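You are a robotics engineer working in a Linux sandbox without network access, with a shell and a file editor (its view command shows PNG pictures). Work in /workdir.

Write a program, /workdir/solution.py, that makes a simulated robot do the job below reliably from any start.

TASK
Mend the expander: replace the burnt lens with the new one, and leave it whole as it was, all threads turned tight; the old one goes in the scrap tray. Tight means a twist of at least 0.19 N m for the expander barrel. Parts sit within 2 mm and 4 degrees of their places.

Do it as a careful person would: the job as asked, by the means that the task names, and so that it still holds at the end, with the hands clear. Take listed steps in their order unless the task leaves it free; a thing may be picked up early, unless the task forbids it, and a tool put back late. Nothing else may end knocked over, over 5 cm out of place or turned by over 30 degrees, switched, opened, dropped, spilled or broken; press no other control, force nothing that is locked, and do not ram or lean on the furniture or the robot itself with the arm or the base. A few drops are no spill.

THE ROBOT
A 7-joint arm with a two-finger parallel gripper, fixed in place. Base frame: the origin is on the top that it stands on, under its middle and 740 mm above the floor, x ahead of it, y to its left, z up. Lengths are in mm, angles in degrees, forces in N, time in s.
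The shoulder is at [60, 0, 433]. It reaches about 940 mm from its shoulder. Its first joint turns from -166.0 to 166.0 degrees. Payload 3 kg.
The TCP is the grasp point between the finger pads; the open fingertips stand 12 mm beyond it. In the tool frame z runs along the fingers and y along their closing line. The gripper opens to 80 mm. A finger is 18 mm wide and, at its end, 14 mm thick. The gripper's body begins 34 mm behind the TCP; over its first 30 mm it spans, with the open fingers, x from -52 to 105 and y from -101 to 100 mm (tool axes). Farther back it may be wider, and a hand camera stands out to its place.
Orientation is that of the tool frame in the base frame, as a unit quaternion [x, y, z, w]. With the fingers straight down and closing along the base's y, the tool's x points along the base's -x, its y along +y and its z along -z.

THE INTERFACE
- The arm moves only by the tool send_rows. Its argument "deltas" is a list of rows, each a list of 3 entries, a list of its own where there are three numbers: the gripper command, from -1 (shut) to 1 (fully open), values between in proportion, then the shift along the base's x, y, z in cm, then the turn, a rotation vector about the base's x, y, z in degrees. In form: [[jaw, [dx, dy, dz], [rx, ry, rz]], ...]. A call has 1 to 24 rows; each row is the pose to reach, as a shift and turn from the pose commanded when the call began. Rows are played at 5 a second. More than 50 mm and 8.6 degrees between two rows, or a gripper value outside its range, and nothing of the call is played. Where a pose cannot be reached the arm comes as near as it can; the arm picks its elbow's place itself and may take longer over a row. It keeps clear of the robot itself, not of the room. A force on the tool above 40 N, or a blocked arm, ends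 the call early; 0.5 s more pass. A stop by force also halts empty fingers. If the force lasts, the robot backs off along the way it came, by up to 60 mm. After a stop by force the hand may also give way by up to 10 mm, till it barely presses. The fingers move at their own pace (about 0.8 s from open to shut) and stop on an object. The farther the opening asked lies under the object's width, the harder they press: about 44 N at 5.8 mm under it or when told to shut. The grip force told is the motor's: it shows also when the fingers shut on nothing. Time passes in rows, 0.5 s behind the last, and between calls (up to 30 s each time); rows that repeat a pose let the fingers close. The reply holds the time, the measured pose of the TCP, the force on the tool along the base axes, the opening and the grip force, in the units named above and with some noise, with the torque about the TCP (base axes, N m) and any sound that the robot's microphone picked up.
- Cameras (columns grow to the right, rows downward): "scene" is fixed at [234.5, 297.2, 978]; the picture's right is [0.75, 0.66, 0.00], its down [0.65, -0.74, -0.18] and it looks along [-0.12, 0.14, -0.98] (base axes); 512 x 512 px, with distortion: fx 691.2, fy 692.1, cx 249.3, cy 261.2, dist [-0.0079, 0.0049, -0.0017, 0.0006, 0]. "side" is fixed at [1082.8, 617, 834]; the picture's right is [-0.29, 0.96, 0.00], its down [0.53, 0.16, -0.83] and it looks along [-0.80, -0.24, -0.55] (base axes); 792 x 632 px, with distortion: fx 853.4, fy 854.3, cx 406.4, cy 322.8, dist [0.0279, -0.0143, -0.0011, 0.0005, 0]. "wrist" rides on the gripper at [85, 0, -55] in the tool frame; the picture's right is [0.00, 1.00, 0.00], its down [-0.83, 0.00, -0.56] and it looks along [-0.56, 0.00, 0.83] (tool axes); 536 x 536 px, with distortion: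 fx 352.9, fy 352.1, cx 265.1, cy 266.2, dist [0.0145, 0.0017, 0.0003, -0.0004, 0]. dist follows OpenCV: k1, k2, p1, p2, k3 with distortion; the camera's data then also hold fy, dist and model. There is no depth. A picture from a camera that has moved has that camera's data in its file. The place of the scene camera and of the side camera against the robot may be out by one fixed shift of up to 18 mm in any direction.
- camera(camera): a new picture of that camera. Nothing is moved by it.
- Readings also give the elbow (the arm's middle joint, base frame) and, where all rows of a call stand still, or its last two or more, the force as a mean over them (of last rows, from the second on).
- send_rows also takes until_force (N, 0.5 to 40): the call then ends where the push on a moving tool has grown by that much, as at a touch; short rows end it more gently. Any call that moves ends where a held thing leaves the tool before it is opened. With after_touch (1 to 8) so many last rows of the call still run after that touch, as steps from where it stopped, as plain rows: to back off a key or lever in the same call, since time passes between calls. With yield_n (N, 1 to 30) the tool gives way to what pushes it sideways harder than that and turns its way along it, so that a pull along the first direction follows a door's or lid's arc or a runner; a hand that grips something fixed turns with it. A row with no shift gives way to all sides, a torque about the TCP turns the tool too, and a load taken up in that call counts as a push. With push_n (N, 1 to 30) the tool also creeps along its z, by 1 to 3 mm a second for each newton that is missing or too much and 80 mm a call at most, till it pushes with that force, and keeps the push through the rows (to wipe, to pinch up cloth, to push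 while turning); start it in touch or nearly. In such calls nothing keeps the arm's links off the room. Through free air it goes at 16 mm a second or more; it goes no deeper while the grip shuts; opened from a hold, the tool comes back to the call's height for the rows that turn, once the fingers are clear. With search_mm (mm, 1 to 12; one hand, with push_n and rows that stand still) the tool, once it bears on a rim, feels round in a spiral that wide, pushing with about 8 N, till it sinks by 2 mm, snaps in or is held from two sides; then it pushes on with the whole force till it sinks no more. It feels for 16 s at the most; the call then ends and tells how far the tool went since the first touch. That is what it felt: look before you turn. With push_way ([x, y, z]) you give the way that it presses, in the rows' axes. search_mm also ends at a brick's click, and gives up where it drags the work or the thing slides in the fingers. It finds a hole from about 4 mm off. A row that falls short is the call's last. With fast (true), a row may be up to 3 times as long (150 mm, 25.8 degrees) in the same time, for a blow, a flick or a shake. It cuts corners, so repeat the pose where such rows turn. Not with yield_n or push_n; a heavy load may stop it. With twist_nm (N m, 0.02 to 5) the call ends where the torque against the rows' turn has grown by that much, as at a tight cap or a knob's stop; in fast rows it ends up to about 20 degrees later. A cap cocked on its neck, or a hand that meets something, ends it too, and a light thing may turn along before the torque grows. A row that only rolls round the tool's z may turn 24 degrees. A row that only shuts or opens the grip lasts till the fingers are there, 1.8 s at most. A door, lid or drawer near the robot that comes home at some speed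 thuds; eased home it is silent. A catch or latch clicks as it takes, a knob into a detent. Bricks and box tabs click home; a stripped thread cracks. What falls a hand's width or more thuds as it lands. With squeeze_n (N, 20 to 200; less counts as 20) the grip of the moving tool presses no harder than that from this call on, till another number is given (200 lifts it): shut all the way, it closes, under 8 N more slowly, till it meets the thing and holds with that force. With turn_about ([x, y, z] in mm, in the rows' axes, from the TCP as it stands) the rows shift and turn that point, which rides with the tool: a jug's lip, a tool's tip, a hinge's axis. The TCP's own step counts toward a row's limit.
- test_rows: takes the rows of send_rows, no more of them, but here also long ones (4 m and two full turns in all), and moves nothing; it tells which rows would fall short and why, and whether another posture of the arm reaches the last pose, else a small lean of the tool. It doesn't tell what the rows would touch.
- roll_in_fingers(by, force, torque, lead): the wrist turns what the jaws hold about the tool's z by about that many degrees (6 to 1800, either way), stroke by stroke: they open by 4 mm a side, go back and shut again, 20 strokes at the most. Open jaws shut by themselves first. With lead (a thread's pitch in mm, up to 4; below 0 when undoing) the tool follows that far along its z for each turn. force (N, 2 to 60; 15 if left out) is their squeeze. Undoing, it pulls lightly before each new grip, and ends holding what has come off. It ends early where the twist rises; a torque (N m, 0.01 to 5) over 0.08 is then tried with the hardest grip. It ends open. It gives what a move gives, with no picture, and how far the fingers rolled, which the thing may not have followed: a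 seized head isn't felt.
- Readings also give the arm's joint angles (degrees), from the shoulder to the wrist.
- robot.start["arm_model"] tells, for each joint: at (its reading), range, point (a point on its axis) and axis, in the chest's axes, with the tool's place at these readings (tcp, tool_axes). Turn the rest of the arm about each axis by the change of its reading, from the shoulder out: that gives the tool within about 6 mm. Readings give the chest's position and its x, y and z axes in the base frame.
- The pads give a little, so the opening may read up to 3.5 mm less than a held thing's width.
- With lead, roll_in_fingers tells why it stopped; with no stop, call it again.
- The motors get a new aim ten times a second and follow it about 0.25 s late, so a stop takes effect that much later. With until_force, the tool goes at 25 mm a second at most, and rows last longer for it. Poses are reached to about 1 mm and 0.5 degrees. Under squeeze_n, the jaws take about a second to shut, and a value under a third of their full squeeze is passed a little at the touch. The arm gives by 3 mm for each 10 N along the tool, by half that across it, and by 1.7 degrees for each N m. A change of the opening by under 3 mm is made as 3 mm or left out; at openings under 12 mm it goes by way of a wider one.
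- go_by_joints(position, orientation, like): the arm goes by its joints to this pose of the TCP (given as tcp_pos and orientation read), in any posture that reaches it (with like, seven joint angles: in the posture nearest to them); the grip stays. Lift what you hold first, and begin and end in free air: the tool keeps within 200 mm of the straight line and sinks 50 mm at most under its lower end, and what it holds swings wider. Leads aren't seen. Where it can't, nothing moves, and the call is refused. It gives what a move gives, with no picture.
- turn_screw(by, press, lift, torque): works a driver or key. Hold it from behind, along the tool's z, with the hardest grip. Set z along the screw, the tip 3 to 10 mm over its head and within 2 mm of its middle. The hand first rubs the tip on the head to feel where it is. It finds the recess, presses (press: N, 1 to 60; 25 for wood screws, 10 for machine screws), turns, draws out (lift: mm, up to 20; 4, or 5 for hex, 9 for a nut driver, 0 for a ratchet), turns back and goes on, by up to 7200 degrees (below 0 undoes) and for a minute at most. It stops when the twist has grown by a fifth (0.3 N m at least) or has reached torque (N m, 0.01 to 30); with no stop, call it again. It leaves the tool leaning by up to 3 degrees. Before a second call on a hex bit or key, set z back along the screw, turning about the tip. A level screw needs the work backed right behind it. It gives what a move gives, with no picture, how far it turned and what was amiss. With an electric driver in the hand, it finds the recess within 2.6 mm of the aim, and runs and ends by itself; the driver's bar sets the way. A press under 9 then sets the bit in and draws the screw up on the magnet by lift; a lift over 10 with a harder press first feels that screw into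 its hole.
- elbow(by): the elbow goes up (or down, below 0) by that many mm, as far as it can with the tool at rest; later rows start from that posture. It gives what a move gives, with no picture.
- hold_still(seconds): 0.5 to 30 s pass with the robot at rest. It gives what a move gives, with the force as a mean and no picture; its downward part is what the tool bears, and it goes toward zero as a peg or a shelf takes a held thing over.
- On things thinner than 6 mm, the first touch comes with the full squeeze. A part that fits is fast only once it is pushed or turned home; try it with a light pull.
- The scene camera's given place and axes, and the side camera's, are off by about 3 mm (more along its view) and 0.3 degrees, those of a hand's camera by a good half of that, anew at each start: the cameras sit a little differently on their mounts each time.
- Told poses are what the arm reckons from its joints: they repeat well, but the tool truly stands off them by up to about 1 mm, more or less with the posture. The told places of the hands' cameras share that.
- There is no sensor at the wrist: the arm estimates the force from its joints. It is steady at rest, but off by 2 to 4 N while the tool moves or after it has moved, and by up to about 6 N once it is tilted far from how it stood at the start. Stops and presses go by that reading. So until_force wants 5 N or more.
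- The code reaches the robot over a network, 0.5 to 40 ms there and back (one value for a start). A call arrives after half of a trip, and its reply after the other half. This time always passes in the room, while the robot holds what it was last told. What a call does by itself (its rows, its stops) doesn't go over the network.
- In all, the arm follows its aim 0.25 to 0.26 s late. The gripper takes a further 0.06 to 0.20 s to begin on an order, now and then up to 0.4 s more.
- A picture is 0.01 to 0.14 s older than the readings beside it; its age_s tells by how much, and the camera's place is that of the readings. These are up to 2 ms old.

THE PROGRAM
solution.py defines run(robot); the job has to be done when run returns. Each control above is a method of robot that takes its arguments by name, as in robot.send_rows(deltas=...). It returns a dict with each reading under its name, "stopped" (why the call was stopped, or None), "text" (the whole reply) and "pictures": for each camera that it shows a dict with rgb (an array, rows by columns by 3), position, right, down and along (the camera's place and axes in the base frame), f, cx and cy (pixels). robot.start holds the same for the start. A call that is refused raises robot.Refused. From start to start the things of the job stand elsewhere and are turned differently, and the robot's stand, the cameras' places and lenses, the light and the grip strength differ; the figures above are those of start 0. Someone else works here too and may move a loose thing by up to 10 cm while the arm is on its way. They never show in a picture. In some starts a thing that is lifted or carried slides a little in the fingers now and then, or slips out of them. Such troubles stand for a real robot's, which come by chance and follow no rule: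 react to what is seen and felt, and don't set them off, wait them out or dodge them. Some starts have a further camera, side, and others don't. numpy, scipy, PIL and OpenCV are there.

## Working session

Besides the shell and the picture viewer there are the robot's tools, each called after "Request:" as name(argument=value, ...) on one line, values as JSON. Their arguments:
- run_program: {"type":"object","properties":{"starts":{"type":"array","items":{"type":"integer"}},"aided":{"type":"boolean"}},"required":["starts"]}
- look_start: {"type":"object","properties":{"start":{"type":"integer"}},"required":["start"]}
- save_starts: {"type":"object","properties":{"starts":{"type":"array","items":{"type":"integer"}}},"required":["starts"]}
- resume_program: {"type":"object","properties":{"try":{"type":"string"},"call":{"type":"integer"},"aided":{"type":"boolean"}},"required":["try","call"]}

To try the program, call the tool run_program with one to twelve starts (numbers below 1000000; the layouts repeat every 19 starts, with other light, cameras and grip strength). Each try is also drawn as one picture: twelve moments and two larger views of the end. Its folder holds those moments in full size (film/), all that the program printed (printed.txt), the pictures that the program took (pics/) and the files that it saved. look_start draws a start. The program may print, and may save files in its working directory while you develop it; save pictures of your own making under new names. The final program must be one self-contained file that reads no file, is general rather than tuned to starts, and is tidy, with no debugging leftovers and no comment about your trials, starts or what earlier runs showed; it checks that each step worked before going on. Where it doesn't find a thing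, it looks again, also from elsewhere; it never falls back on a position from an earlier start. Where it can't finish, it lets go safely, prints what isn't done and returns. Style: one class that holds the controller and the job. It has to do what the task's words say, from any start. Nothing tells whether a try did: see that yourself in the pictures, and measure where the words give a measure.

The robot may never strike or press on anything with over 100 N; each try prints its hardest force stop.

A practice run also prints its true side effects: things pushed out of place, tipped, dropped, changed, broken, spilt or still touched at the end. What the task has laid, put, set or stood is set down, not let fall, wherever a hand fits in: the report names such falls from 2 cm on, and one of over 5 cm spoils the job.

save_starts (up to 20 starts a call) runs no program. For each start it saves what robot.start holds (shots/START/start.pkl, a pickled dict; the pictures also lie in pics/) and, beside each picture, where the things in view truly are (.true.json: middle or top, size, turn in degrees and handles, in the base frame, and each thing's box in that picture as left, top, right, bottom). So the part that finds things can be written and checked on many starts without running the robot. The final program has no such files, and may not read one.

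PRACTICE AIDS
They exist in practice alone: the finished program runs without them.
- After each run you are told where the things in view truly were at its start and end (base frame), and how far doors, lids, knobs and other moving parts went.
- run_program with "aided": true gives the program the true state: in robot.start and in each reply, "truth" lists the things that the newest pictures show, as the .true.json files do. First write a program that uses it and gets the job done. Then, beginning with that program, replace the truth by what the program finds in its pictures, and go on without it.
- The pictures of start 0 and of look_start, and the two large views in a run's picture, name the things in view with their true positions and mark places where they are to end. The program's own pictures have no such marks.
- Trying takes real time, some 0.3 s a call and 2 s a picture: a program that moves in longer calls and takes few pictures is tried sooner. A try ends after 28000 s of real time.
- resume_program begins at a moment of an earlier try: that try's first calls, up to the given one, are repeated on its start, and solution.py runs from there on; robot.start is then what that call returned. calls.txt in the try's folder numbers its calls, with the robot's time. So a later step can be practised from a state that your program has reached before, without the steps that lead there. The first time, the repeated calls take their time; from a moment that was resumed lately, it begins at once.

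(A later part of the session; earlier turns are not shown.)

View /workdir/w/a.png

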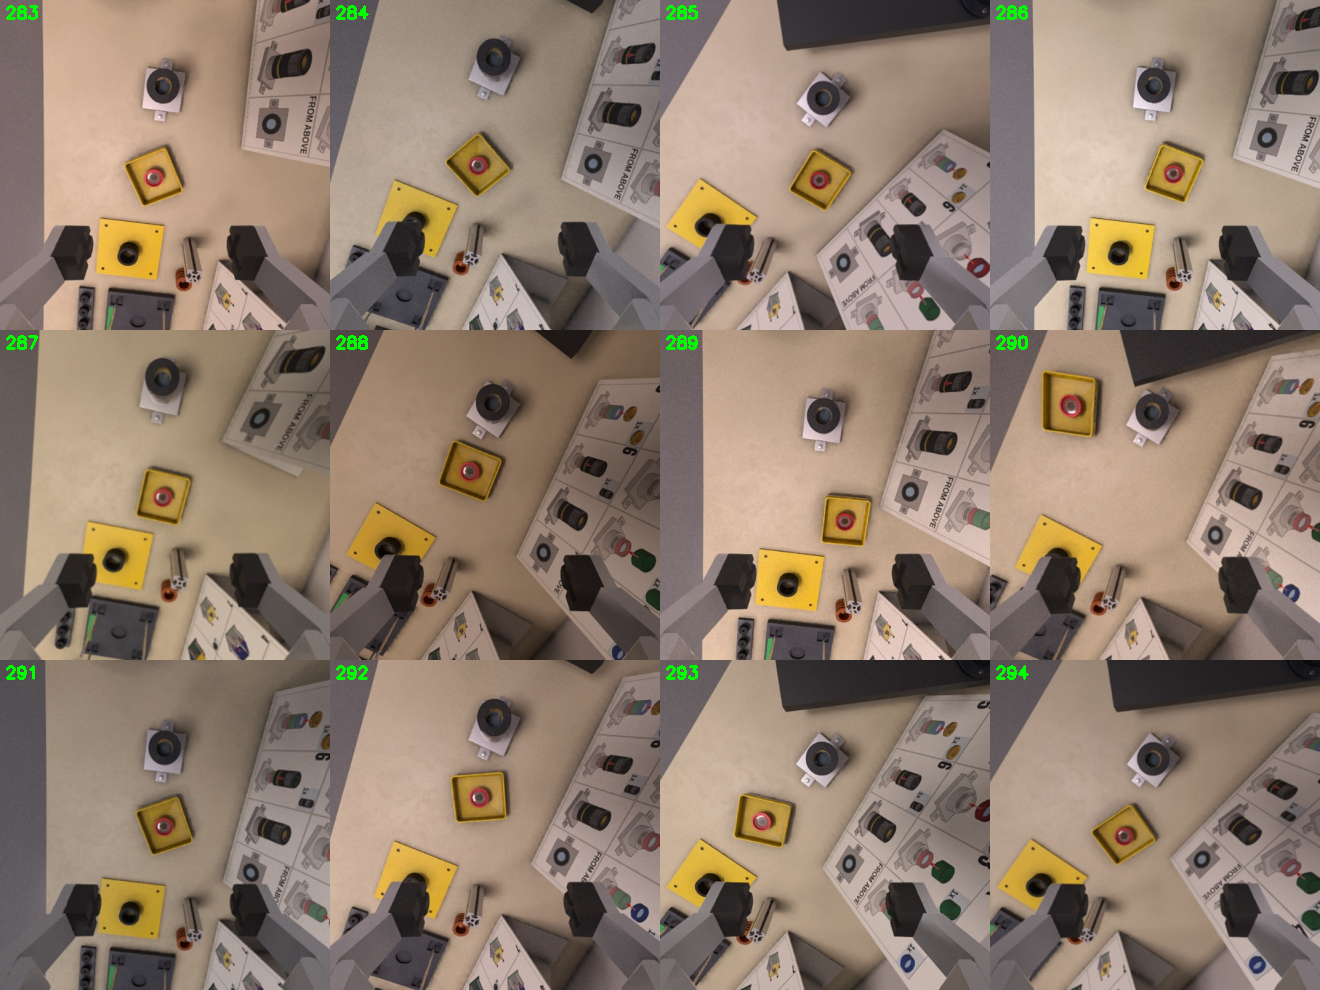

